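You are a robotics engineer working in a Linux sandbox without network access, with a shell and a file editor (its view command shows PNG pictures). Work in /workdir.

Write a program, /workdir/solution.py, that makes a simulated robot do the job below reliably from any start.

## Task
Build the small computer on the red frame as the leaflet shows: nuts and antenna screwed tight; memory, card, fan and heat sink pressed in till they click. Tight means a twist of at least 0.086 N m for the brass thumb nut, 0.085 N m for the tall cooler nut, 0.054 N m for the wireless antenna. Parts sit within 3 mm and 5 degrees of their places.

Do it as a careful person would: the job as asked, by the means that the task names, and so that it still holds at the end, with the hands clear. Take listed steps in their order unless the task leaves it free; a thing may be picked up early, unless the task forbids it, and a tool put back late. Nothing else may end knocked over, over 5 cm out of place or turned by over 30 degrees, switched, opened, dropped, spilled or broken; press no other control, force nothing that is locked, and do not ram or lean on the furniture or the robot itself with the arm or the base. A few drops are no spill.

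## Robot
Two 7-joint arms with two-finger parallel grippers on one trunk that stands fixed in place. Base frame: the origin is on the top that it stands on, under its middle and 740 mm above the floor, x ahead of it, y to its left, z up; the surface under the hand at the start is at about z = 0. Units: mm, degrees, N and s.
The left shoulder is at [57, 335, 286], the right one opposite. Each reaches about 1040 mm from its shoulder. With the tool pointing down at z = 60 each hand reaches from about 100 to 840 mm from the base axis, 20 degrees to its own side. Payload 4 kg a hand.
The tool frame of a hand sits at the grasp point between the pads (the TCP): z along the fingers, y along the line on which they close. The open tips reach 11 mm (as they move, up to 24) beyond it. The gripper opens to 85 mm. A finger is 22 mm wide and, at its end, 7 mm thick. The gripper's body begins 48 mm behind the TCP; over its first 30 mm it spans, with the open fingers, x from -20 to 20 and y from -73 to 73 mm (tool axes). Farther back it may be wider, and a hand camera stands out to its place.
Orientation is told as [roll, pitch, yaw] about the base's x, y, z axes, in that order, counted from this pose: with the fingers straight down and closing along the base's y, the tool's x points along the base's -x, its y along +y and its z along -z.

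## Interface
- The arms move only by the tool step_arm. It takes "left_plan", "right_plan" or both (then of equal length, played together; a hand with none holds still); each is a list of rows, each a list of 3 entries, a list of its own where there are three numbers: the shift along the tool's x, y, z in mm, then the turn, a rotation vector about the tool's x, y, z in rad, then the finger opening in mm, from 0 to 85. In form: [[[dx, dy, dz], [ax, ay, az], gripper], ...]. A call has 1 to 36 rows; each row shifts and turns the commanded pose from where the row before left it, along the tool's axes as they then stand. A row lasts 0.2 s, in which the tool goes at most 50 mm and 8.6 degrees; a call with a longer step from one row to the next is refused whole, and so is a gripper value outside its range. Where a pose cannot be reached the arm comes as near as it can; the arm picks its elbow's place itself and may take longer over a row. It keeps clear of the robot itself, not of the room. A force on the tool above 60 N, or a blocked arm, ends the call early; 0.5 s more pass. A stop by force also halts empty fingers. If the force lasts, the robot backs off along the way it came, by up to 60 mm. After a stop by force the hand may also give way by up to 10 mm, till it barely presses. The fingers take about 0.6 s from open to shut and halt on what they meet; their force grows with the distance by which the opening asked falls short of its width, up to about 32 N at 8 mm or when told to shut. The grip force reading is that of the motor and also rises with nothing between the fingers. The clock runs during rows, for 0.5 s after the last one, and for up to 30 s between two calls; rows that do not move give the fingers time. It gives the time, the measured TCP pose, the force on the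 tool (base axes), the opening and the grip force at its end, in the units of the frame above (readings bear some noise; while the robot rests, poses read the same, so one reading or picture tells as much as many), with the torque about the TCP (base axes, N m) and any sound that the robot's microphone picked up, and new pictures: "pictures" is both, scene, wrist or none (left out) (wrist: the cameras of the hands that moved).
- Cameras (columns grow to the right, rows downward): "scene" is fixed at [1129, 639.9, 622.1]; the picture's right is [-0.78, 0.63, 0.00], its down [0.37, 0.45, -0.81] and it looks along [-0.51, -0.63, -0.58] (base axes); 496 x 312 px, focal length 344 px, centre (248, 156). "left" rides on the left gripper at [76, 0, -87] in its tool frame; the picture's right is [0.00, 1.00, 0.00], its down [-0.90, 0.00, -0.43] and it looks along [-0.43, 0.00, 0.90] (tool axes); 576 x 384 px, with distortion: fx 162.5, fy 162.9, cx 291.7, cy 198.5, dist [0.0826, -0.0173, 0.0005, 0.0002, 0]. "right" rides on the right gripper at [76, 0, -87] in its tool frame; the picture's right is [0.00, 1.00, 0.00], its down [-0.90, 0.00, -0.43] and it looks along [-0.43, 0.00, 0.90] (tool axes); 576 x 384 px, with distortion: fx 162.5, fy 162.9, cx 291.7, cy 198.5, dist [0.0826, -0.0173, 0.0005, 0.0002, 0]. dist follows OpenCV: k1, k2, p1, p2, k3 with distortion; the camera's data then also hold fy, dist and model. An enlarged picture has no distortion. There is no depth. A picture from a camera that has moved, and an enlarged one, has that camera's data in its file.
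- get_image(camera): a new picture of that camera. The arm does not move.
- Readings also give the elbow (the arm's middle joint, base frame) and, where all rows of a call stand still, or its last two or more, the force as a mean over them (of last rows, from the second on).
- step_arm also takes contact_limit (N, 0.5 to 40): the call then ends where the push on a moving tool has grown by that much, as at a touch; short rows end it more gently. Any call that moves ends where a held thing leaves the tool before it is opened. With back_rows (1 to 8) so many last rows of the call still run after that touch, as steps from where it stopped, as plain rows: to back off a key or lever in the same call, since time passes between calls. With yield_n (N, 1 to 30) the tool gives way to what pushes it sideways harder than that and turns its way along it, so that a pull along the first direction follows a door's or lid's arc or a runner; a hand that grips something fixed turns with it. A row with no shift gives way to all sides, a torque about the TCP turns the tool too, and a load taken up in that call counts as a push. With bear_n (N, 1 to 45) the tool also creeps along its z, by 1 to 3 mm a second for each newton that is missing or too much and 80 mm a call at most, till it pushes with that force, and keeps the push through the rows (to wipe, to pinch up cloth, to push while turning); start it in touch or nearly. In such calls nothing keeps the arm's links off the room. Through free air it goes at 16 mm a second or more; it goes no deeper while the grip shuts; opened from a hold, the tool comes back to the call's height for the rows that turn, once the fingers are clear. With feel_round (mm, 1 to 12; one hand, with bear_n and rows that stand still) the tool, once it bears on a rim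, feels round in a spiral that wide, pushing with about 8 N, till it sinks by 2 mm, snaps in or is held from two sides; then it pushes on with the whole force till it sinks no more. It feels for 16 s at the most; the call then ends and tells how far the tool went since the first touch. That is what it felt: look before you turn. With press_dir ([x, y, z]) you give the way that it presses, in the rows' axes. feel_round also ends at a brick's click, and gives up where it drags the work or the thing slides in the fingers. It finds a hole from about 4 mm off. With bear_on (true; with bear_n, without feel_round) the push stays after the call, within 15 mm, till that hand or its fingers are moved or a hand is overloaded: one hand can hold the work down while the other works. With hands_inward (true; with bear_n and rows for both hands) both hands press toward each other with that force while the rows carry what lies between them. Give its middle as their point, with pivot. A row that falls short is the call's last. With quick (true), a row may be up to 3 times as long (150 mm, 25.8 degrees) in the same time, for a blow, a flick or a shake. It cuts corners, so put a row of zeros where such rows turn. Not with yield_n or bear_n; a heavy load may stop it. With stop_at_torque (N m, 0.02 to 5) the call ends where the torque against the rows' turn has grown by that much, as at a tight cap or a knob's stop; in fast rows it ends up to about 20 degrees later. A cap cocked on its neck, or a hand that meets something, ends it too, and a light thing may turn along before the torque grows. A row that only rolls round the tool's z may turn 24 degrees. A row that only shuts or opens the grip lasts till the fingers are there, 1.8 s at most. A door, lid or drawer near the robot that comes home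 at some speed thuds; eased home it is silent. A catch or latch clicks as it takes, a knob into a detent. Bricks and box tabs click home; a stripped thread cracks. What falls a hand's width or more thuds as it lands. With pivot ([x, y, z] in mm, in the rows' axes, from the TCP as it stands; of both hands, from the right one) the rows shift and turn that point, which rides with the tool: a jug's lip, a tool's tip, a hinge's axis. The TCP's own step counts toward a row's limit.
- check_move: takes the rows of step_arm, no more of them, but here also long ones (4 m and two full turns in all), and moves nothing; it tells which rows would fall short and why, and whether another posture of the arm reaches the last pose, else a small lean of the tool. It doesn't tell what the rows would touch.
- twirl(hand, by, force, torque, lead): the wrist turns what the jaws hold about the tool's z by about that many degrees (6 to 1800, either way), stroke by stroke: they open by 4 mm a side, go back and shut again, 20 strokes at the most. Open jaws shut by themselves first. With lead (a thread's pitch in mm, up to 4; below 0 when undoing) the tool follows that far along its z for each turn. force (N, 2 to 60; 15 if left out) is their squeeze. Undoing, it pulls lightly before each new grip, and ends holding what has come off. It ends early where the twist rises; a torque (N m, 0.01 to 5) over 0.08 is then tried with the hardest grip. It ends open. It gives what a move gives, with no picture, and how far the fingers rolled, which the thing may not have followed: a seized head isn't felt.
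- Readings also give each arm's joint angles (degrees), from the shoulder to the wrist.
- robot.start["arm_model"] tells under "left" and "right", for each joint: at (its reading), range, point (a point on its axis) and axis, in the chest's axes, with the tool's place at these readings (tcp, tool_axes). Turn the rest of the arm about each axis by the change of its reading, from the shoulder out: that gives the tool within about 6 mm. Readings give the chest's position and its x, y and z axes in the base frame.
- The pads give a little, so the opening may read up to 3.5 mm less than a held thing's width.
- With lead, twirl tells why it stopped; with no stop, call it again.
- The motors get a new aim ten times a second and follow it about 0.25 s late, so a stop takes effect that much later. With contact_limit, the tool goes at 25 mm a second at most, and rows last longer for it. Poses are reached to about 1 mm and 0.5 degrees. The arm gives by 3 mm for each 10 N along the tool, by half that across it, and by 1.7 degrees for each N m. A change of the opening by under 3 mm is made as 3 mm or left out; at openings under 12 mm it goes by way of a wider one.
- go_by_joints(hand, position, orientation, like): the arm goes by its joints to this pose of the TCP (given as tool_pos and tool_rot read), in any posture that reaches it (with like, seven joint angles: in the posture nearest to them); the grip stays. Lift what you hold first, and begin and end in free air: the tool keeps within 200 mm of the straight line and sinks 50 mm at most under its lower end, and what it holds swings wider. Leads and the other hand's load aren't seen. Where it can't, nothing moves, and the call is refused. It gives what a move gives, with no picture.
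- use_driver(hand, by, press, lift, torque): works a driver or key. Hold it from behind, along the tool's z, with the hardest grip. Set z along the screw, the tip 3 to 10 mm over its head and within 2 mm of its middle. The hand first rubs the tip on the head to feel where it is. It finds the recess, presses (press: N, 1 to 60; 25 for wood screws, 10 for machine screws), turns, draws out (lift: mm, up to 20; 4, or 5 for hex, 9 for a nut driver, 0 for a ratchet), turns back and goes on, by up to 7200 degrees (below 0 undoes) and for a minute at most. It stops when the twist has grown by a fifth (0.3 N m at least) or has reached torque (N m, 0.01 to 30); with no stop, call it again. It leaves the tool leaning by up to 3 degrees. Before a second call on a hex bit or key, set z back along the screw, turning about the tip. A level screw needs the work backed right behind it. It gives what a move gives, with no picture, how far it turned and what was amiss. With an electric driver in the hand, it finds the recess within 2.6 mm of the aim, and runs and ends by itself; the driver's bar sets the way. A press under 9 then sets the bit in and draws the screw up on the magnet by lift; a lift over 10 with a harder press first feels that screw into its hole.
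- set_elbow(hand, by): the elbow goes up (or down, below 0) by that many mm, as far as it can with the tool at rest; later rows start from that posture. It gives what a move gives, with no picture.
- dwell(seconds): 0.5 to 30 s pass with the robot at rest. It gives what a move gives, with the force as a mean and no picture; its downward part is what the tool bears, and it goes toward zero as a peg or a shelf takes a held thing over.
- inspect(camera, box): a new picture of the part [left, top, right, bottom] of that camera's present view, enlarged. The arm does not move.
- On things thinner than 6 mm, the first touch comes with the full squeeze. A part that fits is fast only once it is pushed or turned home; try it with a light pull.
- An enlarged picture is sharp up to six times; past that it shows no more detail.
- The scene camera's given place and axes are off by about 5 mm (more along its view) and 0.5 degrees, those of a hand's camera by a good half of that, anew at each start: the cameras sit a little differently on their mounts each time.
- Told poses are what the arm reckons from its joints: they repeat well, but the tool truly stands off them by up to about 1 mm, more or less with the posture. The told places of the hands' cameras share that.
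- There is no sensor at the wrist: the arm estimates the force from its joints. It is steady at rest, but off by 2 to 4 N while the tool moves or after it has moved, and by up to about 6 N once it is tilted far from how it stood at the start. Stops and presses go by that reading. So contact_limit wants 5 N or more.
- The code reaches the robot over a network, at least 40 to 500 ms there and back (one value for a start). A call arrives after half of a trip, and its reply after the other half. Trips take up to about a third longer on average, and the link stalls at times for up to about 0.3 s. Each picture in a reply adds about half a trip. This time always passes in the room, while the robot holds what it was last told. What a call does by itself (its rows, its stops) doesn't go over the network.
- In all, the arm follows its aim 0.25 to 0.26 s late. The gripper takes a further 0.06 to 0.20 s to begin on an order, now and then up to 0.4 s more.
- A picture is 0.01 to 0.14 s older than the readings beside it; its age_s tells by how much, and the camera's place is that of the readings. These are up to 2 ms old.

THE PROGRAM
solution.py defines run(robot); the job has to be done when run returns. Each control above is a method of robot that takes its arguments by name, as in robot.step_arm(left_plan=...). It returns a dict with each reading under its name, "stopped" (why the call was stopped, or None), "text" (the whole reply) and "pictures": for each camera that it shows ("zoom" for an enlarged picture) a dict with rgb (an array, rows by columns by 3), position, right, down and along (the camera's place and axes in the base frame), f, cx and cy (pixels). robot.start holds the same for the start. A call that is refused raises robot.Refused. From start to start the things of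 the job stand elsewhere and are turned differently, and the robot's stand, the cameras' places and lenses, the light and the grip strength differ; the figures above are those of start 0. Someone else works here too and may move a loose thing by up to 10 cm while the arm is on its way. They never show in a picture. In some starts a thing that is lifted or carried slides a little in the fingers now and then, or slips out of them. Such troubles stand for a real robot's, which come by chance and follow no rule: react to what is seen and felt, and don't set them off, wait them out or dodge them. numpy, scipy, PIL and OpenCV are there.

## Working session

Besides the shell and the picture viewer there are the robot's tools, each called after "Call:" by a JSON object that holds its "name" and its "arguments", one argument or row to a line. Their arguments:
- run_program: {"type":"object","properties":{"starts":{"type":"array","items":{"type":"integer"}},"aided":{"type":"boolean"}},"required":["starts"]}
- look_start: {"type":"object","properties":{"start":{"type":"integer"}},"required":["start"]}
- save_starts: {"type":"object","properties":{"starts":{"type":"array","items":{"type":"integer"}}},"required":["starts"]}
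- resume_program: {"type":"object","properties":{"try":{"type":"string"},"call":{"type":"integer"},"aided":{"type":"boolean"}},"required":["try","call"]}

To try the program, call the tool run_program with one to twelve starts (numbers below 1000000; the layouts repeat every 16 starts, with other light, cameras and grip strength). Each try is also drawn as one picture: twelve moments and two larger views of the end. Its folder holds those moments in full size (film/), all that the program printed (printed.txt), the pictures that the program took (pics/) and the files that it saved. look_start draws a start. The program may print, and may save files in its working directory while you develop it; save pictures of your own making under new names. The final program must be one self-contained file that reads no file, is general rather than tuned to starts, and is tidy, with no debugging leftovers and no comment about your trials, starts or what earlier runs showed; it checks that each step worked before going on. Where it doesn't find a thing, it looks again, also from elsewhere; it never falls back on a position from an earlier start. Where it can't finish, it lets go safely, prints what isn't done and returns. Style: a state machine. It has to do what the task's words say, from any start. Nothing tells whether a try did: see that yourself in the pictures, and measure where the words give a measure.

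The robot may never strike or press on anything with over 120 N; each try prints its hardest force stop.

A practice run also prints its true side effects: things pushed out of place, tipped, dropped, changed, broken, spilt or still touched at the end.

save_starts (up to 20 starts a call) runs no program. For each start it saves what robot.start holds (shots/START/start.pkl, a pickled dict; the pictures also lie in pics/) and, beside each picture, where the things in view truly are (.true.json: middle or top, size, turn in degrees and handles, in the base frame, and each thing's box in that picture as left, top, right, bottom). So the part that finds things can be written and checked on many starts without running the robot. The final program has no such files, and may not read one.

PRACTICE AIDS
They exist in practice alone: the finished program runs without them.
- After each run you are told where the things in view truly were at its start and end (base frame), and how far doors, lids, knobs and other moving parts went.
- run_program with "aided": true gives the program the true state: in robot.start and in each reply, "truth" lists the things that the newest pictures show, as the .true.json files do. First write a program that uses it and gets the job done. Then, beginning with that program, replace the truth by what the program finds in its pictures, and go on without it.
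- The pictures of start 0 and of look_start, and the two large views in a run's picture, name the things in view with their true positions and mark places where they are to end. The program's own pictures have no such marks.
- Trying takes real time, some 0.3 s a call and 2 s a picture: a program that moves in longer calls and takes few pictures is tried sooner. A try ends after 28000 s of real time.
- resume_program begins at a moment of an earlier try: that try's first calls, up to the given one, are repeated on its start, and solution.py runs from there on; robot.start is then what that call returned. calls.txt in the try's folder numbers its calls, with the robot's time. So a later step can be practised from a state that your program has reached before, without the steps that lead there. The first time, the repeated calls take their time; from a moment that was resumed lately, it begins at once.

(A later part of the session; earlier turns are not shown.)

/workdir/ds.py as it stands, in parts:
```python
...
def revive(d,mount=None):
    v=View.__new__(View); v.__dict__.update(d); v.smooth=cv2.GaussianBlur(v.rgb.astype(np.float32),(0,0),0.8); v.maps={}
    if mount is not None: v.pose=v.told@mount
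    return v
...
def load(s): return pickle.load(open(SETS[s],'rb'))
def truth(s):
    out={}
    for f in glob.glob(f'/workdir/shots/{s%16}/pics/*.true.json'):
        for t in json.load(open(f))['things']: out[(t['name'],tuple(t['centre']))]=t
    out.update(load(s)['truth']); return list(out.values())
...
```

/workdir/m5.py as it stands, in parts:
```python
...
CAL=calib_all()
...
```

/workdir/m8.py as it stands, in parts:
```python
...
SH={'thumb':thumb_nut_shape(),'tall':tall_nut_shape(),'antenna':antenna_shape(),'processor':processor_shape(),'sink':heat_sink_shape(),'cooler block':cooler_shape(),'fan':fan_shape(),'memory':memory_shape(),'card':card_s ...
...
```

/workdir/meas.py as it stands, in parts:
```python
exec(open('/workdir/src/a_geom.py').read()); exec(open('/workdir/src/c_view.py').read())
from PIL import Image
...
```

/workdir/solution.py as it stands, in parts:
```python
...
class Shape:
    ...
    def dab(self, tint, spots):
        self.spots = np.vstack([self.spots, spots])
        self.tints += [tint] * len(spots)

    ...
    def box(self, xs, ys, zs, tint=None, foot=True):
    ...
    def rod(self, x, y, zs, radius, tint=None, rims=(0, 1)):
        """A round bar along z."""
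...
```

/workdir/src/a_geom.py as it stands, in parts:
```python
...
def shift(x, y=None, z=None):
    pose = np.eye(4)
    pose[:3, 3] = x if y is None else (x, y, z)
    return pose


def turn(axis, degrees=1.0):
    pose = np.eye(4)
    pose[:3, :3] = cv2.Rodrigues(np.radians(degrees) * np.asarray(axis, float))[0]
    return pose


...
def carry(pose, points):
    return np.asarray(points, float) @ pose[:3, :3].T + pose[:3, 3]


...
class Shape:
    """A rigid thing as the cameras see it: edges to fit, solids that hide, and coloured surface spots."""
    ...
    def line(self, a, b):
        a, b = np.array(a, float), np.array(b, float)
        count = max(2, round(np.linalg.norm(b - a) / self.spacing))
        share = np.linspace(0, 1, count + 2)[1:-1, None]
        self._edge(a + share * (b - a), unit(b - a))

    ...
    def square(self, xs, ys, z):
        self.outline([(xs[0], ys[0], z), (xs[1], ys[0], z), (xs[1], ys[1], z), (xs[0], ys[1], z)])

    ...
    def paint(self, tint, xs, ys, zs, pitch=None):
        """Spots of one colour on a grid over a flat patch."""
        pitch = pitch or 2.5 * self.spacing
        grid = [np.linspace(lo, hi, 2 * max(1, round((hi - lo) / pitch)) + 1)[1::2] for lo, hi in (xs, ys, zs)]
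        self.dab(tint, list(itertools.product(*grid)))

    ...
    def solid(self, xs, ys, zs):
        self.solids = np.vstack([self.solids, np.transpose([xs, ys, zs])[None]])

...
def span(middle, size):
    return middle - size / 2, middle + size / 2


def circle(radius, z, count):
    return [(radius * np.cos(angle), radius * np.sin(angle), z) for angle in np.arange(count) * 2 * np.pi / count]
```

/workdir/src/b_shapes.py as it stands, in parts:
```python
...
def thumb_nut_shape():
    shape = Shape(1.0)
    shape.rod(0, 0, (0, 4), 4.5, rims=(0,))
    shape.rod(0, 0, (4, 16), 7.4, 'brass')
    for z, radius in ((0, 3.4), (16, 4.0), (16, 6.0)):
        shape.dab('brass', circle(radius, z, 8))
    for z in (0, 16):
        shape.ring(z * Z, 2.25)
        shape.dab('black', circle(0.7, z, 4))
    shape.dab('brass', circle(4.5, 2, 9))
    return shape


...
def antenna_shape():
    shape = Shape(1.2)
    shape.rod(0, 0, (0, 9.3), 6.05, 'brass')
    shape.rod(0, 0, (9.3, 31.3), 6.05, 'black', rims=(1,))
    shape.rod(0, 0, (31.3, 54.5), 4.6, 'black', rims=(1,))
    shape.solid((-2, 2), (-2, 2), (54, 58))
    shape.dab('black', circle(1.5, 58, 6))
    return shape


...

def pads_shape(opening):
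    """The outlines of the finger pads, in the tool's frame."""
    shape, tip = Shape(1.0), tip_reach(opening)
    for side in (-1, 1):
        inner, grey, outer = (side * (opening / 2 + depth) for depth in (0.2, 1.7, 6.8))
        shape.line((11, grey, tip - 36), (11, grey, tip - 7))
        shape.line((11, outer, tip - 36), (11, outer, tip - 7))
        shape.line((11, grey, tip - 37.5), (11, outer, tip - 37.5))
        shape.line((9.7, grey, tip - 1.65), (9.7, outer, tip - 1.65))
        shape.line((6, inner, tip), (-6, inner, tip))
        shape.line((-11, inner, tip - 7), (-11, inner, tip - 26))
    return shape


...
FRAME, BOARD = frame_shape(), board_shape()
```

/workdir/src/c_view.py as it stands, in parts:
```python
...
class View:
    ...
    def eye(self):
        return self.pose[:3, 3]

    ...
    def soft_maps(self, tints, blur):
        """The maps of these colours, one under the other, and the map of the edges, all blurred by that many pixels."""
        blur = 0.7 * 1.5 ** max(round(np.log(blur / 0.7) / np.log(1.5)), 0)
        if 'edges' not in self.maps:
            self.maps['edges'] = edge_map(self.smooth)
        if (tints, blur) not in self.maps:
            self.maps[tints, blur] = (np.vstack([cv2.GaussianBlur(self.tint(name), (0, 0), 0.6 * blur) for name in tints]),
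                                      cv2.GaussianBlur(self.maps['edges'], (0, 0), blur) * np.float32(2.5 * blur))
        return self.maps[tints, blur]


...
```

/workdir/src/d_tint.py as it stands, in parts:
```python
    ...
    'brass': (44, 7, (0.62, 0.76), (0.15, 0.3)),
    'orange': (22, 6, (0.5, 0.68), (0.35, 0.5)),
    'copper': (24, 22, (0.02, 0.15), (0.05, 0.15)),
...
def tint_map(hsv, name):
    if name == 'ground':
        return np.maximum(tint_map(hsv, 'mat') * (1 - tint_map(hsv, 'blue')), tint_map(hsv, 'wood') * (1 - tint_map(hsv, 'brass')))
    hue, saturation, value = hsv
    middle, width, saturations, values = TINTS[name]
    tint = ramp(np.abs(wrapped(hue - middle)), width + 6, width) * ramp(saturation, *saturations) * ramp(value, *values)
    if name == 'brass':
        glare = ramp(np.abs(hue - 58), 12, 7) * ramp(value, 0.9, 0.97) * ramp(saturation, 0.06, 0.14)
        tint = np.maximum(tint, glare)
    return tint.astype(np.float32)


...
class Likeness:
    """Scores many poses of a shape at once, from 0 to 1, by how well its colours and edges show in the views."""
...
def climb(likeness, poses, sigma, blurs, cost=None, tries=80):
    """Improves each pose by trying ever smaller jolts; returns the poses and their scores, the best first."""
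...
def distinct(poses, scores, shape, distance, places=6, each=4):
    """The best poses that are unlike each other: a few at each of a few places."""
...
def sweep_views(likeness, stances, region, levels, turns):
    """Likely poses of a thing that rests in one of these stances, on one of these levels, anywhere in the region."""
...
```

View /workdir/v/a.png

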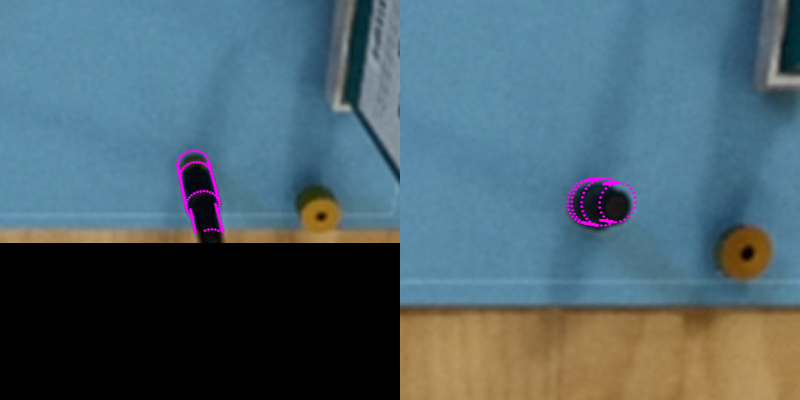

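```bash
cd /workdir && python3 - <<'E'
s=open('src/d_tint.py').read()
s=s.replace("""    'orange':""","""    'olive': (88, 46, (0.25, 0.4), (0.08, 0.15)),
    'orange':""")
s=s.replace("""    hue, saturation, value = hsv
""","""    hue, saturation, value = hsv
""").replace("""    return tint.astype(np.float32)
""","""    if name == 'olive':
        tint = np.maximum(tint, tint_map(hsv, 'brass'))
    return tint.astype(np.float32)
""")
open('src/d_tint.py','w').write(s)
s=open('src/c_view.py').read()
s=s.replace("""            self.maps[tints, blur] = (np.vstack([cv2.GaussianBlur(self.tint(name), (0, 0), 0.6 * blur) for name in tints]),
                                      cv2.GaussianBlur(self.maps['edges'], (0, 0), blur) * np.float32(2.5 * blur))
        return self.maps[tints, blur]
""","""            self.maps[tints, blur] = np.vstack([blurred(self.tint(name), 0.6 * blur) for name in tints])
        if blur not in self.maps:
            self.maps[blur] = blurred(self.maps['edges'], blur) * np.float32(2.5 * blur)
        return self.maps[tints, blur], self.maps[blur]


def blurred(image, sigma):
    if sigma < 2:
        return cv2.GaussianBlur(image, (0, 0), sigma)
    size = (2 * round(1.22 * sigma - 0.5) + 1,) * 2
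    return cv2.blur(cv2.blur(image, size), size)
""")
open('src/c_view.py','w').write(s)
s=open('src/b_shapes.py').read()
s=s.replace("shape.rod(0, 0, (4, 16), 7.4, 'brass')","shape.rod(0, 0, (4, 16), 7.4, 'olive')").replace("shape.dab('brass', circle(4.5, 2, 9))","shape.dab('olive', circle(4.5, 2, 9))").replace("shape.rod(0, 0, (0, 9.3), 6.05, 'brass')","shape.rod(0, 0, (0, 9.3), 6.05, 'olive')")
s=s.replace("def pads_shape",'''def holder_shape(length, width, height):
    shape = Shape(2.0)
    shape.box(span(0, length), span(0, width), (0, height), 'pale')
    return shape


def leaflet_shape():
    """The sheet, flat; its origin is at the middle of its lower edge."""
    shape = Shape(8.0)
    shape.solid((-297, 0), (-210, 210), (-4, 0))
    shape.square((-297, 0), (-210, 210), 0)
    shape.paint('pale', (-12, -3), (-205, 205), (0, 0), 10)
    for y in (-203, 203):
        shape.paint('pale', (-290, -5), span(y, 6), (0, 0), 10)
    return shape


def pads_shape''')
open('src/b_shapes.py','w').write(s)
E
cat > t4.py <<'E'
from m8 import *
UP=np.eye(4); SH['leaf']=leaflet_shape(); SH['holder']=holder_shape(30.5,114,7.3)
K={'leaf':([turn(Y,60)],(0,),1,1),'mother':([UP],(26,),1,1),'power':([UP],(3,),2,1),'card':([UP,turn(Y,90),turn(Y,-90)],(3,),1,1),'drive':([UP,turn(Y,90)],(3,),2,2),'memory':([UP,turn(X,90),turn(X,-90)],(3,),1,2),
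'cooler block':([UP],(3,),2,1),'fan':([UP],(3,),4,1),'processor':([UP],(3,16),1,1),'holder':([UP],(6,),2,1),'antenna':([UP,turn(X,90)],(3,),360,1),'tall':([UP,turn(X,90)],(3,),360,2),'sink':([UP],(3,),4,1),'thumb':([UP,turn(X,90)],(0,6),360,2)}
for s in [int(a) for a in sys.argv[1:]] or sorted(SETS):
    C=load(s); vs=[revive(d,CAL[s,n][0]) for n in('left','right') for d in C[n]['sv']]; f=CAL[s,'left'][1]; tr=truth(s)
    tr+=[dict(name='leaf',centre=f[:3,3]+(-339,-25,128)),dict(name='holder',centre=f[:3,3]+(-155,-10,9.6))]
    known=[(FRAME,f)]; region=((f[0,3]-262,f[0,3]+175),(f[1,3]-400,f[1,3]+520)); line=[]; t0=time.time()
    for k,(st,lv,turns,cnt) in K.items():
        sh=SH[k]; t1=time.time()
        if k=='leaf':
            L=Likeness(sh,vs+[revive(d,CAL[s,n][0]) for n in('left','right') for d in C[n]['cal']],known)
            P=np.array([shift(f[0,3]+x,f[1,3]+y,0)@turn(Z,a)@turn(Y,60) for x in range(-400,-170,15) for y in range(-300,300,15) for a in range(-20,21,5)])
            P,sc=climb(L,distinct(P,L(P,10,2),sh,30,2,2),np.array([10,10,.1,.1,3,3]),np.geomspace(10,2,6))
        else: P,sc=sweep_views(Likeness(sh,vs,known),st,region,lv,turns)
        got=[]
        for T,c in zip(P,sc):
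            m=carry(T,sh.middle)
            if all(np.linalg.norm(m-g[0])>max(sh.radius*.5,14) for g in got): got.append((m,c,T))
        txt=''
        for i,(m,c,T) in enumerate(got[:cnt+1]):
            d=min(np.linalg.norm(m-t['centre']) for t in tr if k in t['name'])
            if i<cnt:
                known.append((sh,T)); txt+=' %.2f/%.0f%s'%(c,d,'!!%s'%(m-f[:3,3]).round() if d>8 else '')
                if k=='drive': known.append((holder_shape(15,77,14),T))
                if k=='memory': known.append((holder_shape(143,13,12),T))
            else: txt+=' (%.2f)'%c
        line.append(k[:4]+txt)
    print(s,'%.0fs'%(time.time()-t0),'|'.join(line),flush=True)
E
export OMP_NUM_THREADS=1 OPENBLAS_NUM_THREADS=1; (python3 t4.py 0 2 3 4 6 8 10 > /tmp/a.txt &  python3 t4.py 1 5 11 12 13 14 15 > /tmp/b.txt; wait); cat /tmp/a.txt /tmp/b.txt
```

```text
0 30s leaf 0.63/128!![-338.  103.  128.] (0.58)|moth 0.69/1 (0.40)|powe 0.83/1 (0.56)|card 0.71/4 (0.53)|driv 0.68/5 0.65/3 (0.38)|memo 0.65/0 0.61/2 (0.54)|cool 0.76/1 (0.54)|fan 0.84/1 (0.40)|proc 0.77/1 (0.60)|hold 0.57/181!![-269.  131.   15.] (0.56)|ante 0.50/221!![ 34. 259.  14.] (0.50)|tall 0.71/1 0.70/2 (0.59)|sink 0.64/2|thum 0.63/1 0.43/1 (0.35)
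2 32s leaf 0.59/80!![-328.   54.  128.] (0.49)|moth 0.67/2 (0.40)|powe 0.80/3 (0.55)|card 0.63/2 (0.55)|driv 0.65/2 0.58/2 (0.36)|memo 0.71/2 0.60/8 (0.56)|cool 0.75/1 (0.54)|fan 0.79/2 (0.47)|proc 0.71/2 (0.56)|hold 0.73/4 (0.63)|ante 0.50/616!![  84. -151.    8.] (0.50)|tall 0.64/3 0.60/3 (0.59)|sink 0.69/4 (0.40)|thum 0.52/4 0.50/2 (0.42)
3 28s leaf 0.63/172!![-337.  147.  128.]|moth 0.69/2 (0.42)|powe 0.77/1 (0.57)|card 0.65/5 (0.49)|driv 0.67/3 0.64/2 (0.53)|memo 0.68/5 0.65/1 (0.54)|cool 0.79/2 (0.57)|fan 0.79/2 (0.51)|proc 0.74/1 (0.42)|hold 0.79/1 (0.57)|ante 0.53/611!![  70. -149.   12.] (0.51)|tall 0.78/2 0.77/1 (0.65)|sink 0.67/2|thum 0.70/3 0.66/5 (0.35)
4 27s leaf 0.50/115!![-235.   24.  129.]|moth 0.70/2 (0.40)|powe 0.83/2 (0.57)|card 0.70/2 (0.54)|driv 0.70/5 0.67/1 (0.44)|memo 0.65/1 0.63/4 (0.53)|cool 0.78/1 (0.56)|fan 0.79/2 (0.45)|proc 0.77/2 (0.61)|hold 0.79/2 (0.62)|ante 0.50/478!![-237.  -14.   11.] (0.49)|tall 0.78/1 0.75/4 (0.68)|sink 0.70/3 (0.30)|thum 0.75/2 0.70/2 (0.39)
6 30s leaf 0.59/157!![-342.  132.  127.]|moth 0.67/1 (0.39)|powe 0.85/2 (0.58)|card 0.71/1 (0.57)|driv 0.69/5 0.67/2 (0.46)|memo 0.63/3 0.61/1 (0.52)|cool 0.76/1 (0.53)|fan 0.81/2 (0.44)|proc 0.79/2 (0.51)|hold 0.80/1 (0.67)|ante 0.49/609!![  68. -148.   10.] (0.49)|tall 0.80/1 0.78/2 (0.62)|sink 0.60/3|thum 0.50/4 0.49/8!![-67. 485.  14.] (0.36)
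8 24s leaf 0.49/85!![-254.  -26.  128.] (0.48)|moth 0.68/1 (0.39)|powe 0.86/1 (0.56)|card 0.70/5 (0.52)|driv 0.70/3 0.66/3 (0.38)|memo 0.69/1 0.63/8!![ 55. 288.  19.] (0.58)|cool 0.78/1 (0.53)|fan 0.81/0 (0.45)|proc 0.82/1 (0.62)|hold 0.41/341!![-151.  331.   14.] (0.38)|ante 0.60/1 (0.52)|tall 0.73/1 0.73/2 (0.66)|sink 0.55/1 (0.41)|thum 0.50/1 0.40/90!![-188.  293.    5.] (0.32)
10 26s leaf 0.50/190!![-354.  164.  127.] (0.48)|moth 0.64/3 (0.45)|powe 0.72/1 (0.54)|card 0.67/2 (0.52)|driv 0.69/3 0.62/1 (0.44)|memo 0.67/5 0.59/6 (0.53)|cool 0.73/3 (0.54)|fan 0.78/1 (0.43)|proc 0.72/2 (0.56)|hold 0.58/143!![-272.  -91.   18.] (0.49)|ante 0.53/283!![-98. 159.   7.] (0.52)|tall 0.71/181!![-142.  351.   11.] 0.67/2 (0.60)|sink 0.62/2 (0.42)|thum 0.61/1 0.58/2 (0.35)
1 37s leaf 0.50/94!![-333. -119.  127.] (0.46)|moth 0.69/2 (0.40)|powe 0.82/2 (0.64)|card 0.71/4 (0.57)|driv 0.64/2 0.64/3 (0.42)|memo 0.63/2 0.63/2 (0.51)|cool 0.74/2 (0.56)|fan 0.78/2 (0.39)|proc 0.72/2 (0.59)|hold 0.63/176!![-262. -150.    8.] (0.60)|ante 0.56/2 (0.51)|tall 0.77/1 0.74/3 (0.62)|sink 0.50/3|thum 0.61/1 0.55/1 (0.37)
5 28s leaf 0.57/64!![-330.  -88.  128.] (0.54)|moth 0.68/2 (0.42)|powe 0.83/1 (0.64)|card 0.66/2 (0.55)|driv 0.69/5 0.66/1 (0.42)|memo 0.66/4 0.63/0 (0.53)|cool 0.78/1 (0.55)|fan 0.81/2 (0.51)|proc 0.76/1 (0.49)|hold 0.77/1 (0.62)|ante 0.48/172!![ 79. 413.   9.] (0.46)|tall 0.78/1 0.75/4 (0.62)|sink 0.69/1 (0.31)|thum 0.65/1 0.58/1 (0.35)
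11 28s leaf 0.62/291!![-339.  266.  128.] (0.48)|moth 0.68/1 (0.41)|powe 0.81/3 (0.58)|card 0.69/6 (0.53)|driv 0.67/4 0.65/4 (0.41)|memo 0.65/2 0.60/7 (0.53)|cool 0.80/1 (0.58)|fan 0.84/1 (0.43)|proc 0.77/2 (0.61)|hold 0.77/1 (0.61)|ante 0.54/176!![ 82. 413.  10.] (0.49)|tall 0.73/3 0.63/2 (0.63)|sink 0.69/5|thum 0.66/1 0.63/2 (0.34)
12 29s leaf 0.50/119!![-232.   28.  127.] (0.38)|moth 0.68/0 (0.38)|powe 0.84/1 (0.55)|card 0.78/1 (0.55)|driv 0.66/6 0.65/1 (0.40)|memo 0.65/3 0.62/2 (0.48)|cool 0.74/1 (0.52)|fan 0.85/1 (0.44)|proc 0.75/1 (0.49)|hold 0.77/3 (0.59)|ante 0.47/701!![-221. -248.   12.] (0.46)|tall 0.76/1 0.75/2 (0.62)|sink 0.52/1|thum 0.68/2 0.66/1 (0.40)
13 39s leaf 0.52/88!![-254.  -47.  129.] (0.49)|moth 0.61/3 (0.37)|powe 0.79/4 (0.58)|card 0.67/5 (0.52)|driv 0.67/6 0.66/4 (0.41)|memo 0.60/5 0.55/5 (0.52)|cool 0.73/3 (0.52)|fan 0.77/3 (0.41)|proc 0.61/4 (0.50)|hold 0.62/133!![-241. -111.   10.] (0.61)|ante 0.55/3 (0.49)|tall 0.77/2 0.74/5 (0.60)|sink 0.68/5|thum 0.51/7 0.49/3 (0.40)
14 30s leaf 0.64/281!![-329.  256.  128.] (0.59)|moth 0.68/3 (0.39)|powe 0.74/2 (0.57)|card 0.66/3 (0.47)|driv 0.68/5 0.67/3 (0.44)|memo 0.67/1 0.65/8 (0.56)|cool 0.77/3 (0.56)|fan 0.79/3 (0.50)|proc 0.81/2 (0.62)|hold 0.78/1 (0.62)|ante 0.50/222!![ 39. 259.  12.] (0.49)|tall 0.70/1 0.64/6 (0.63)|sink 0.62/5|thum 0.67/1 0.58/1 (0.35)
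15 28s leaf 0.59/180!![-346.  155.  128.] (0.49)|moth 0.65/1 (0.39)|powe 0.80/1 (0.56)|card 0.73/3 (0.54)|driv 0.67/4 0.65/3 (0.43)|memo 0.65/8!![ 55. 289.  18.] 0.64/1 (0.49)|cool 0.74/1 (0.52)|fan 0.78/1 (0.43)|proc 0.72/1 (0.58)|hold 0.75/0 (0.58)|ante 0.51/238!![ 64. 259.  12.] (0.49)|tall 0.78/1 0.75/3 (0.61)|sink 0.67/1|thum 0.65/3 0.52/4 (0.39)
```

```bash
cd /workdir; ls; wc -l src/*.py; cat build.sh; cat src/a_geom.py
```

```text
__pycache__
ba.py
build.sh
cal4.pkl
calres.pkl
calres2.pkl
dev.py
ds.py
lib0.py
m1.pkl
m1.py
m2.pkl
m2.py
m3.pkl
m3.py
m4.py
m5.py
m6.py
m7.py
m8.py
meas.py
mont.py
pics
runs
shots
solution.py
src
start0
t1.py
t2.py
t3.py
t4.py
t5.py
t_close.py
t_collect.py
v
  227 src/a_geom.py
  245 src/b_shapes.py
  183 src/c_view.py
  217 src/d_tint.py
  155 src/e_arm.py
   44 src/f_setup.py
 1071 total
#!/bin/sh
cd /workdir; cat src/*.py $1 > solution.py; python3 -m py_compile solution.py
"""Builds the small computer on the red frame, in the order of the leaflet."""
import itertools
from dataclasses import dataclass, field
from functools import cached_property, lru_cache

import cv2
import numpy as np
from scipy.spatial.transform import Rotation

# --------------------------------------------------------------------------
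# Geometry. Poses are 4 x 4 matrices; lengths are in mm, angles in degrees.
# --------------------------------------------------------------------------

X, Y, Z = np.eye(3)
DOWNWARD = np.diag([-1.0, 1.0, -1.0, 1.0])


def shift(x, y=None, z=None):
    pose = np.eye(4)
    pose[:3, 3] = x if y is None else (x, y, z)
    return pose


def turn(axis, degrees=1.0):
    pose = np.eye(4)
    pose[:3, :3] = cv2.Rodrigues(np.radians(degrees) * np.asarray(axis, float))[0]
    return pose


def inverse(pose):
    return np.linalg.inv(pose)


def carry(pose, points):
    return np.asarray(points, float) @ pose[:3, :3].T + pose[:3, 3]


def unit(vectors):
    vectors = np.asarray(vectors, float)
    return vectors / np.maximum(np.linalg.norm(vectors, axis=-1, keepdims=True), 1e-9)


def nudged(pose, step):
    """The pose shifted by step[:3] and turned about its own origin by step[3:], in base axes."""
    out = turn(step[3:6]) @ pose
    out[:3, 3] = pose[:3, 3] + step[:3]
    return out


def gap(start, end):
    """The step that takes one pose to another, as nudged() reads it."""
    spin = Rotation.from_matrix(end[:3, :3] @ start[:3, :3].T).as_rotvec(degrees=True)
    return np.concatenate([end[:3, 3] - start[:3, 3], spin])


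def apart(a, b):
    """Distance and angle between two poses."""
    step = gap(a, b)
    return np.linalg.norm(step[:3]), np.linalg.norm(step[3:])


def angle_between(a, b):
    return np.degrees(np.arccos(np.clip(unit(a) @ unit(b), -1, 1)))


def heading(vector):
    return np.degrees(np.arctan2(vector[1], vector[0]))


def wrapped(degrees):
    return (degrees + 180) % 360 - 180


def axes_pose(origin, y_axis, z_axis):
    """The pose with this z axis and, as nearly as possible, this y axis."""
    z_axis = unit(z_axis)
    x_axis = unit(np.cross(y_axis, z_axis))
    pose = shift(origin)
    pose[:3, :3] = np.column_stack([x_axis, np.cross(z_axis, x_axis), z_axis])
    return pose


def raised(pose, height):
    return shift(0, 0, height) @ pose


def at_height(pose, z):
    return raised(pose, z - pose[2, 3])


def piercing(pose, boxes, points, eye, margin=0.2):
    """Which lines of sight from the points to the eye pass through one of the boxes (given in pose's frame)."""
    if not len(boxes) or not len(points):
        return np.zeros(len(points), bool)
    back = inverse(pose)
    start = carry(back, points)[:, None]
    way = carry(back, eye) - start
    way = np.where(np.abs(way) < 1e-9, 1e-9, way)
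    a, b = (boxes[:, 0] + margin - start) / way, (boxes[:, 1] - margin - start) / way
    enter, leave = np.minimum(a, b).max(2), np.maximum(a, b).min(2)
    return ((enter < leave) & (leave > 0) & (enter < 1)).any(1)


class Shape:
    """A rigid thing as the cameras see it: edges to fit, solids that hide, and coloured surface spots."""

    def __init__(self, spacing=2.0):
        self.spacing = spacing
        self.points, self.tangents = np.zeros((0, 3)), np.zeros((0, 3))
        self.solids = np.zeros((0, 2, 3))
        self.rods = []
        self.spots, self.tints = np.zeros((0, 3)), []

    def _edge(self, points, tangents):
        self.points = np.vstack([self.points, points])
        self.tangents = np.vstack([self.tangents, np.broadcast_to(tangents, points.shape)])

    def line(self, a, b):
        a, b = np.array(a, float), np.array(b, float)
        count = max(2, round(np.linalg.norm(b - a) / self.spacing))
        share = np.linspace(0, 1, count + 2)[1:-1, None]
        self._edge(a + share * (b - a), unit(b - a))

    def outline(self, corners):
        for a, b in zip(corners, corners[1:] + corners[:1]):
            self.line(a, b)

    def square(self, xs, ys, z):
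        self.outline([(xs[0], ys[0], z), (xs[1], ys[0], z), (xs[1], ys[1], z), (xs[0], ys[1], z)])

    def ring(self, centre, radius, across=(X, Y)):
        count = max(14, round(2 * np.pi * radius / self.spacing))
        angles = np.linspace(0, 2 * np.pi, count, endpoint=False)[:, None]
        cos, sin = np.cos(angles), np.sin(angles)
        self._edge(centre + radius * (cos * across[0] + sin * across[1]), cos * across[1] - sin * across[0])

    def paint(self, tint, xs, ys, zs, pitch=None):
        """Spots of one colour on a grid over a flat patch."""
        pitch = pitch or 2.5 * self.spacing
        grid = [np.linspace(lo, hi, 2 * max(1, round((hi - lo) / pitch)) + 1)[1::2] for lo, hi in (xs, ys, zs)]
        self.dab(tint, list(itertools.product(*grid)))

    def dab(self, tint, spots):
        self.spots = np.vstack([self.spots, spots])
        self.tints += [tint] * len(spots)

    def solid(self, xs, ys, zs):
        self.solids = np.vstack([self.solids, np.transpose([xs, ys, zs])[None]])

    def box(self, xs, ys, zs, tint=None, foot=True):
        self.solid(xs, ys, zs)
        self.square(xs, ys, zs[1])
        if foot:
            self.square(xs, ys, zs[0])
        if zs[1] - zs[0] > 5:
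            for x, y in itertools.product(xs, ys):
                self.line((x, y, zs[0]), (x, y, zs[1]))
        for axis, end in itertools.product(range(3), range(2)) if tint else ():
            spans = [xs, ys, zs]
            spans[axis] = (spans[axis][end],) * 2
            self.paint(tint, *spans)

    def well(self, xs, ys, zs, inner_xs, inner_ys, tint=None):
        """Four walls round an opening."""
        for wall in (((xs[0], inner_xs[0]), ys), ((inner_xs[1], xs[1]), ys),
                     (xs, (ys[0], inner_ys[0])), (xs, (inner_ys[1], ys[1]))):
            self.solid(*wall, zs)
            if tint:
                self.paint(tint, *wall, (zs[1], zs[1]))
        self.square(xs, ys, zs[1])
        self.square(xs, ys, zs[0])
        self.square(inner_xs, inner_ys, zs[1])

    def rod(self, x, y, zs, radius, tint=None, rims=(0, 1)):
        """A round bar along z."""
        self.rods.append((x, y, *zs, radius))
        for angle in np.radians([15, 35, 55, 75]):
            a, b = radius * np.cos(angle), radius * np.sin(angle)
            self.solid((x - a, x + a), (y - b, y + b), zs)
        for end in rims:
            self.ring(np.array([x, y, zs[end]]), radius)
        if tint:
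            heights = np.linspace(*zs, 2 * max(1, round((zs[1] - zs[0]) / 5)) + 1)[1::2]
            for z in heights:
                self.dab(tint, np.add(circle(radius, z, 9), (x, y, 0)))

    def edges(self, eye):
        """Edge points and their directions, with the outlines that the rods show to this eye."""
        points, tangents = [self.points], [self.tangents]
        for x, y, low, high, radius in self.rods:
            offset = eye[:2] - (x, y)
            distance = np.linalg.norm(offset)
            if distance > 2 * radius:
                heights = np.linspace(low, high, max(3, round((high - low) / self.spacing)) + 2)[1:-1]
                for side in (-1, 1):
                    angle = np.arctan2(offset[1], offset[0]) + side * np.arccos(radius / distance)
                    points.append([(x + radius * np.cos(angle), y + radius * np.sin(angle), z) for z in heights])
                    tangents.append(np.tile(Z, (len(heights), 1)))
        return np.vstack(points), np.vstack(tangents)

    @cached_property
    def bounds(self):
        return np.array([self.solids[:, 0].min(0), self.solids[:, 1].max(0)])

    @cached_property
    def middle(self):
        return self.bounds.mean(0)

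    @cached_property
    def palette(self):
        return tuple(sorted(set(self.tints)))

    @cached_property
    def radius(self):
        return np.linalg.norm(self.bounds[1] - self.bounds[0]) / 2

    @cached_property
    def corners(self):
        return np.array([corner for box in self.solids for corner in itertools.product(*box.T)])


def span(middle, size):
    return middle - size / 2, middle + size / 2


def circle(radius, z, count):
    return [(radius * np.cos(angle), radius * np.sin(angle), z) for angle in np.arange(count) * 2 * np.pi / count]
```

```bash
cd /workdir; cat src/b_shapes.py
```

```text
# --------------------------------------------------------------------------
# The things. Each shape has its origin at the middle of its foot, and the axes that it has in the finished computer.
# --------------------------------------------------------------------------

MAT_TOP = 6.0
PLATE_TOP = 14.0
BOARD_SEAT = 24.0
POSTS = ((-75, -75), (75, 75), (75, -75), (-77, 27))


def frame_shape():
    """The red frame; its origin is on the table, under the middle of the motherboard's place."""
    shape = Shape(3.0)
    shape.solid((-99, 99), (-94, 194), (MAT_TOP, PLATE_TOP))
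    shape.square((-99.1, 99.1), (-94, 193.8), PLATE_TOP)
    shape.paint('red', (-99, 99), (-94, 194), (PLATE_TOP, PLATE_TOP), 12)
    for xs, ys in (((-108, -104), (-94, 194)), ((104, 108), (-94, 194)), ((-99, 99), (-103, -99)), ((-99, 99), (199, 203))):
        shape.paint('mat', xs, ys, (MAT_TOP, MAT_TOP), 8)
    shape.well(span(-40.1, 106.6), span(147.7, 61), (PLATE_TOP, 21.7), span(-40.1, 101), span(147.7, 55.2), 'black')
    for x in (41.9, 81.8):
        shape.well(span(x, 13.9), span(147.6, 76.6), (PLATE_TOP, 35.5), span(x, 8.4), span(147.6, 71.4), 'black')
    shape.spacing = 1.0
    for index, (x, y) in enumerate(POSTS):
        shape.rod(x, y, (PLATE_TOP, BOARD_SEAT - 0.3), 3.25, rims=(1,))
        shape.rod(x, y, (BOARD_SEAT, 34.0 if index < 2 else 27.5), 2.0 if index < 2 else 1.8, rims=(1,))
    return shape


def board_shape():
    shape, top = Shape(2.0), 1.6
    shape.solid((-85, 85), (-85, 85), (0, top))
    shape.square((-85.1, 85.1), (-85.1, 85.1), top)
    for xs, ys in (((-84, -52), (-60, 38)), ((2, 84), (-24, 38)), ((-70, 52), (52, 64)), ((52, 84), (-68, -56))):
        shape.paint('green', xs, ys, (top, top), 8)
    for y in (45.9, 69.9):
        shape.well(span(-12.9, 139.1), span(y, 9.0), (top, 8.3), span(-12.9, 130.5), span(y, 2.2), 'pale')
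    shape.well(span(62, 9), span(-10, 93), (top, 9.0), span(62, 4.2), span(-10, 87.8), 'black')
    shape.solid(span(36.2, 26), span(-40, 26), (top, 2.5))
    shape.square(span(36.2, 12.3), span(-40, 12.3), 2.6)
    shape.box(span(-2.5, 74), span(-74, 21.2), (top, 31.4))
    shape.solid(span(-25, 46.8), span(-5, 46.8), (top, 4.7))
    shape.square(span(-25, 46.8), span(-5, 46.8), top)
    shape.square(span(-25, 38.3), span(-5, 38.3), 4.8)
    for side in (-1, 1):
        shape.solid(span(-25, 46.8), span(-5 + 22 * side, 2.8), (top, 7.3))
        shape.line((-48.4, -5 + 23.4 * side, 7.3), (-1.6, -5 + 23.4 * side, 7.3))
    shape.spacing = 1.2
    for x, y in POSTS:
        shape.ring(np.array([x, y, top]), 5.2)
        shape.ring(np.array([x, y, top]), 2.5)
    for x in (-65, 15):
        shape.rod(x, -5, (top, 9.2), 3.1, rims=(1,))
        shape.rod(x, -5, (9.2, 23.4), 2.0, rims=(1,))
    for index in range(7):
        shape.rod(-55.7 + 9.93 * index, -50, (top, 8.7), 2.45, rims=(1,))
    shape.rod(-30.3, -74.6, (31.4, 36.5), 2.95)
    return shape


def thumb_nut_shape():
    shape = Shape(1.0)
    shape.rod(0, 0, (0, 4), 4.5, rims=(0,))
    shape.rod(0, 0, (4, 16), 7.4, 'olive')
    for z, radius in ((0, 3.4), (16, 4.0), (16, 6.0)):
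        shape.dab('brass', circle(radius, z, 8))
    for z in (0, 16):
        shape.ring(z * Z, 2.25)
        shape.dab('black', circle(0.7, z, 4))
    shape.dab('olive', circle(4.5, 2, 9))
    return shape


def tall_nut_shape():
    shape = Shape(1.0)
    shape.rod(0, 0, (0, 20.3), 5.5, rims=(0,))
    shape.rod(0, 0, (20.3, 35.6), 7.0, rims=(0,))
    shape.ring(36.5 * Z, 6.5)
    shape.solid((-4.5, 4.5), (-4.5, 4.5), (30, 36.5))
    for radius in (1.5, 3.2, 4.8):
        shape.dab('pale', circle(radius, 36.5, 8))
    return shape


def antenna_shape():
    shape = Shape(1.2)
    shape.rod(0, 0, (0, 9.3), 6.05, 'olive')
    shape.rod(0, 0, (9.3, 31.3), 6.05, 'black', rims=(1,))
    shape.rod(0, 0, (31.3, 54.5), 4.6, 'black', rims=(1,))
    shape.solid((-2, 2), (-2, 2), (54, 58))
    shape.dab('black', circle(1.5, 58, 6))
    return shape


def processor_shape():
    shape = Shape(1.2)
    for half, cut, low, high, edges in ((20.05, 6.3, 0, 1.4, (0.7,)), (17.6, 5.6, 1.4, 6, (6,))):
        shape.solid((-half, half), (cut - half, half), (low, high))
        shape.solid((-half, half - cut), (-half, half), (low, high))
        for z in edges:
            reach = half + 0.01
            shape.outline([(-reach, -reach, z), (reach - cut, -reach, z), (reach, cut - reach, z), (reach, reach, z), (-reach, reach, z)])
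    shape.paint('pale', (-16, 16), (-4, 16), (6, 6), 7)
    shape.paint('pale', (-16, 2), (-16, -4), (6, 6), 7)
    shape.dab('brass', [(12.3 + along + inward, -12.3 + along - inward, 6) for along in (-2, -1, 0, 1, 2) for inward in (0, -0.8)])
    for along in (-12, -6, 0, 6, 12):
        shape.dab('green', [(along, 19, 1.4), (along, -19, 1.4), (19, along, 1.4), (-19, along, 1.4)])
    return shape


def heat_sink_shape():
    shape = Shape(1.2)
    shape.box((-11, 11), (-11, 11), (0, 17), 'blue')
    return shape


def cooler_shape():
    shape = Shape(1.5)
    shape.box((-26.9, 26.9), (-27, 27), (0, 26), foot=False)
    shape.square(span(0, 50.2), span(0, 50.2), 26)
    shape.paint('copper', (-23, 23), (-23, 23), (26, 26), 6)
    for side in (-1, 1):
        xs = sorted((26.9 * side, 46.7 * side))
        shape.box(xs, (-8.8, 8.8), (0, 3.0), foot=False)
        shape.ring(np.array([40 * side, 0, 3.0]), 2.8)
        shape.dab('pale', [(x * side, y, 3.0) for x in (32, 38, 44) for y in (-6, 6)])
        shape.paint('black', (-25, 25), (27 * side,) * 2, (6, 24), 9)
    return shape


def fan_shape():
    shape = Shape(1.5)
    shape.box((-25, 25), (-25, 25), (0, 15))
    shape.ring(15 * Z, 23.4)
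    for radius in (5, 12, 17):
        shape.dab('black', circle(radius, 15, 12))
    for x, y in itertools.product((-1, 1), repeat=2):
        shape.dab('pale', [(a * x, b * y, 15) for a, b in ((22, 22), (19, 19), (22.5, 15), (15, 22.5), (22, 19), (19, 22))])
    return shape


def memory_shape():
    shape = Shape(2.0)
    shape.box((-66.5, 66.5), (-3.1, 3.1), (6, 37.2))
    shape.solid((-64, 64), (-0.7, 0.7), (0, 6))
    shape.line((54.4, -3, 37.2), (54.4, 3, 37.2))
    shape.paint('purple', (-65, 52), (0, 0), (37.2, 37.2), 3)
    shape.paint('orange', (56, 65), (-1, 1), (37.2, 37.2), 1.2)
    for y in (-3.1, 3.1):
        shape.paint('purple', (-65, -32), (y, y), (14, 34), 9)
        shape.paint('purple', (32, 52), (y, y), (14, 34), 9)
        shape.paint('orange', (57, 64), (y, y), (33, 36), 1.5)
    return shape


def card_shape():
    shape = Shape(2.0)
    shape.box((-8, -4), (-67.8, 67.8), (7.3, 64), 'black')
    shape.box((-4, 8), (-66.5, 66.5), (8, 60.7))
    shape.paint('pale', (0, 6), (-64, 64), (60.7, 60.7), 3)
    for y in (-33, 33):
        shape.ring(np.array([8, y, 34.5]), 21.5, (Y, Z))
        shape.paint('black', (8, 8), span(y, 26), span(34.5, 26), 7)
    for y in (-61, 0, 61):
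        shape.paint('pale', (8, 8), span(y, 6), (12, 56), 5)
    shape.solid((-5.8, -4.2), (-41.5, 41.5), (0, 7.3))
    shape.outline([(-5.81, -41.5, 7), (-5.81, -41.5, 0), (-5.81, 41.5, 0), (-5.81, 41.5, 7)])
    for x in (-5.8, -4.2):
        shape.paint('brass', (x, x), (-26, 40), (1, 3), 1.5)
    return shape


def drive_shape():
    shape = Shape(2.5)
    shape.box((-3.3, 3.3), (-34.7, 34.7), (0, 99.8))
    shape.paint('teal', (-1.5, 1.5), (-33, 33), (99.8, 99.8), 2)
    for side in (-1, 1):
        shape.paint('teal', (0, 0), (34.7 * side,) * 2, (20, 98), 4)
        shape.paint('teal', (3.3 * side,) * 2, (-33, 33), (4, 26), 8)
        shape.paint('pale', (3.3 * side,) * 2, (-26, 26), (40, 56), 8)
    return shape


def supply_shape():
    shape = Shape(2.0)
    shape.box((-49.6, 49.6), (-26.6, 26.6), (0, 39.6))
    for side in (-1, 1):
        shape.paint('pale', (-48, 48), span(23.5 * side, 2), (39.6, 39.6), 4)
        shape.paint('pale', span(46 * side, 2), (-22, 22), (39.6, 39.6), 4)
    shape.paint('grille', (-38, 38), (-17, 17), (39.6, 39.6), 8)
    return shape


def holder_shape(length, width, height):
    shape = Shape(2.0)
    shape.box(span(0, length), span(0, width), (0, height), 'pale')
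    return shape


def leaflet_shape():
    """The sheet, flat; its origin is at the middle of its lower edge."""
    shape = Shape(8.0)
    shape.solid((-297, 0), (-210, 210), (-4, 0))
    shape.square((-297, 0), (-210, 210), 0)
    shape.paint('pale', (-12, -3), (-205, 205), (0, 0), 10)
    for y in (-203, 203):
        shape.paint('pale', (-290, -5), span(y, 6), (0, 0), 10)
    return shape


def pads_shape(opening):
    """The outlines of the finger pads, in the tool's frame."""
    shape, tip = Shape(1.0), tip_reach(opening)
    for side in (-1, 1):
        inner, grey, outer = (side * (opening / 2 + depth) for depth in (0.2, 1.7, 6.8))
        shape.line((11, grey, tip - 36), (11, grey, tip - 7))
        shape.line((11, outer, tip - 36), (11, outer, tip - 7))
        shape.line((11, grey, tip - 37.5), (11, outer, tip - 37.5))
        shape.line((9.7, grey, tip - 1.65), (9.7, outer, tip - 1.65))
        shape.line((6, inner, tip), (-6, inner, tip))
        shape.line((-11, inner, tip - 7), (-11, inner, tip - 26))
    return shape


def tip_reach(opening):
    """How far the finger tips stand beyond the TCP."""
    return np.sqrt(57.15 ** 2 - (opening / 2 - 4.9) ** 2) - 31.6


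def hand_solids(opening):
    """Boxes round the fingers, their links and the gripper's body, in the tool's frame."""
    tip, half = tip_reach(opening), opening / 2
    boxes = [[(-21, -50, -100), (21, 50, -48)], [(-40, -40, -150), (40, 40, -62)]]
    for xs, ys, zs in (((-11, 11), (half, half + 7), (tip - 38, tip)),
                       ((-8, 8), (half + 6, half + 11), (tip - 14, tip - 5)),
                       ((-8, 8), (half + 6, half + 14), (tip - 38, tip - 14)),
                       ((-14, 14), (half + 3, half + 24), (tip - 55, tip - 33)),
                       ((-20, 20), (max(half - 20, 3), max(half + 28, 55)), (-70, tip - 48))):
        for low, high in (ys, (-ys[1], -ys[0])):
            boxes.append([(xs[0], low, zs[0]), (xs[1], high, zs[1])])
    return np.array(boxes, float)


FRAME, BOARD = frame_shape(), board_shape()
```

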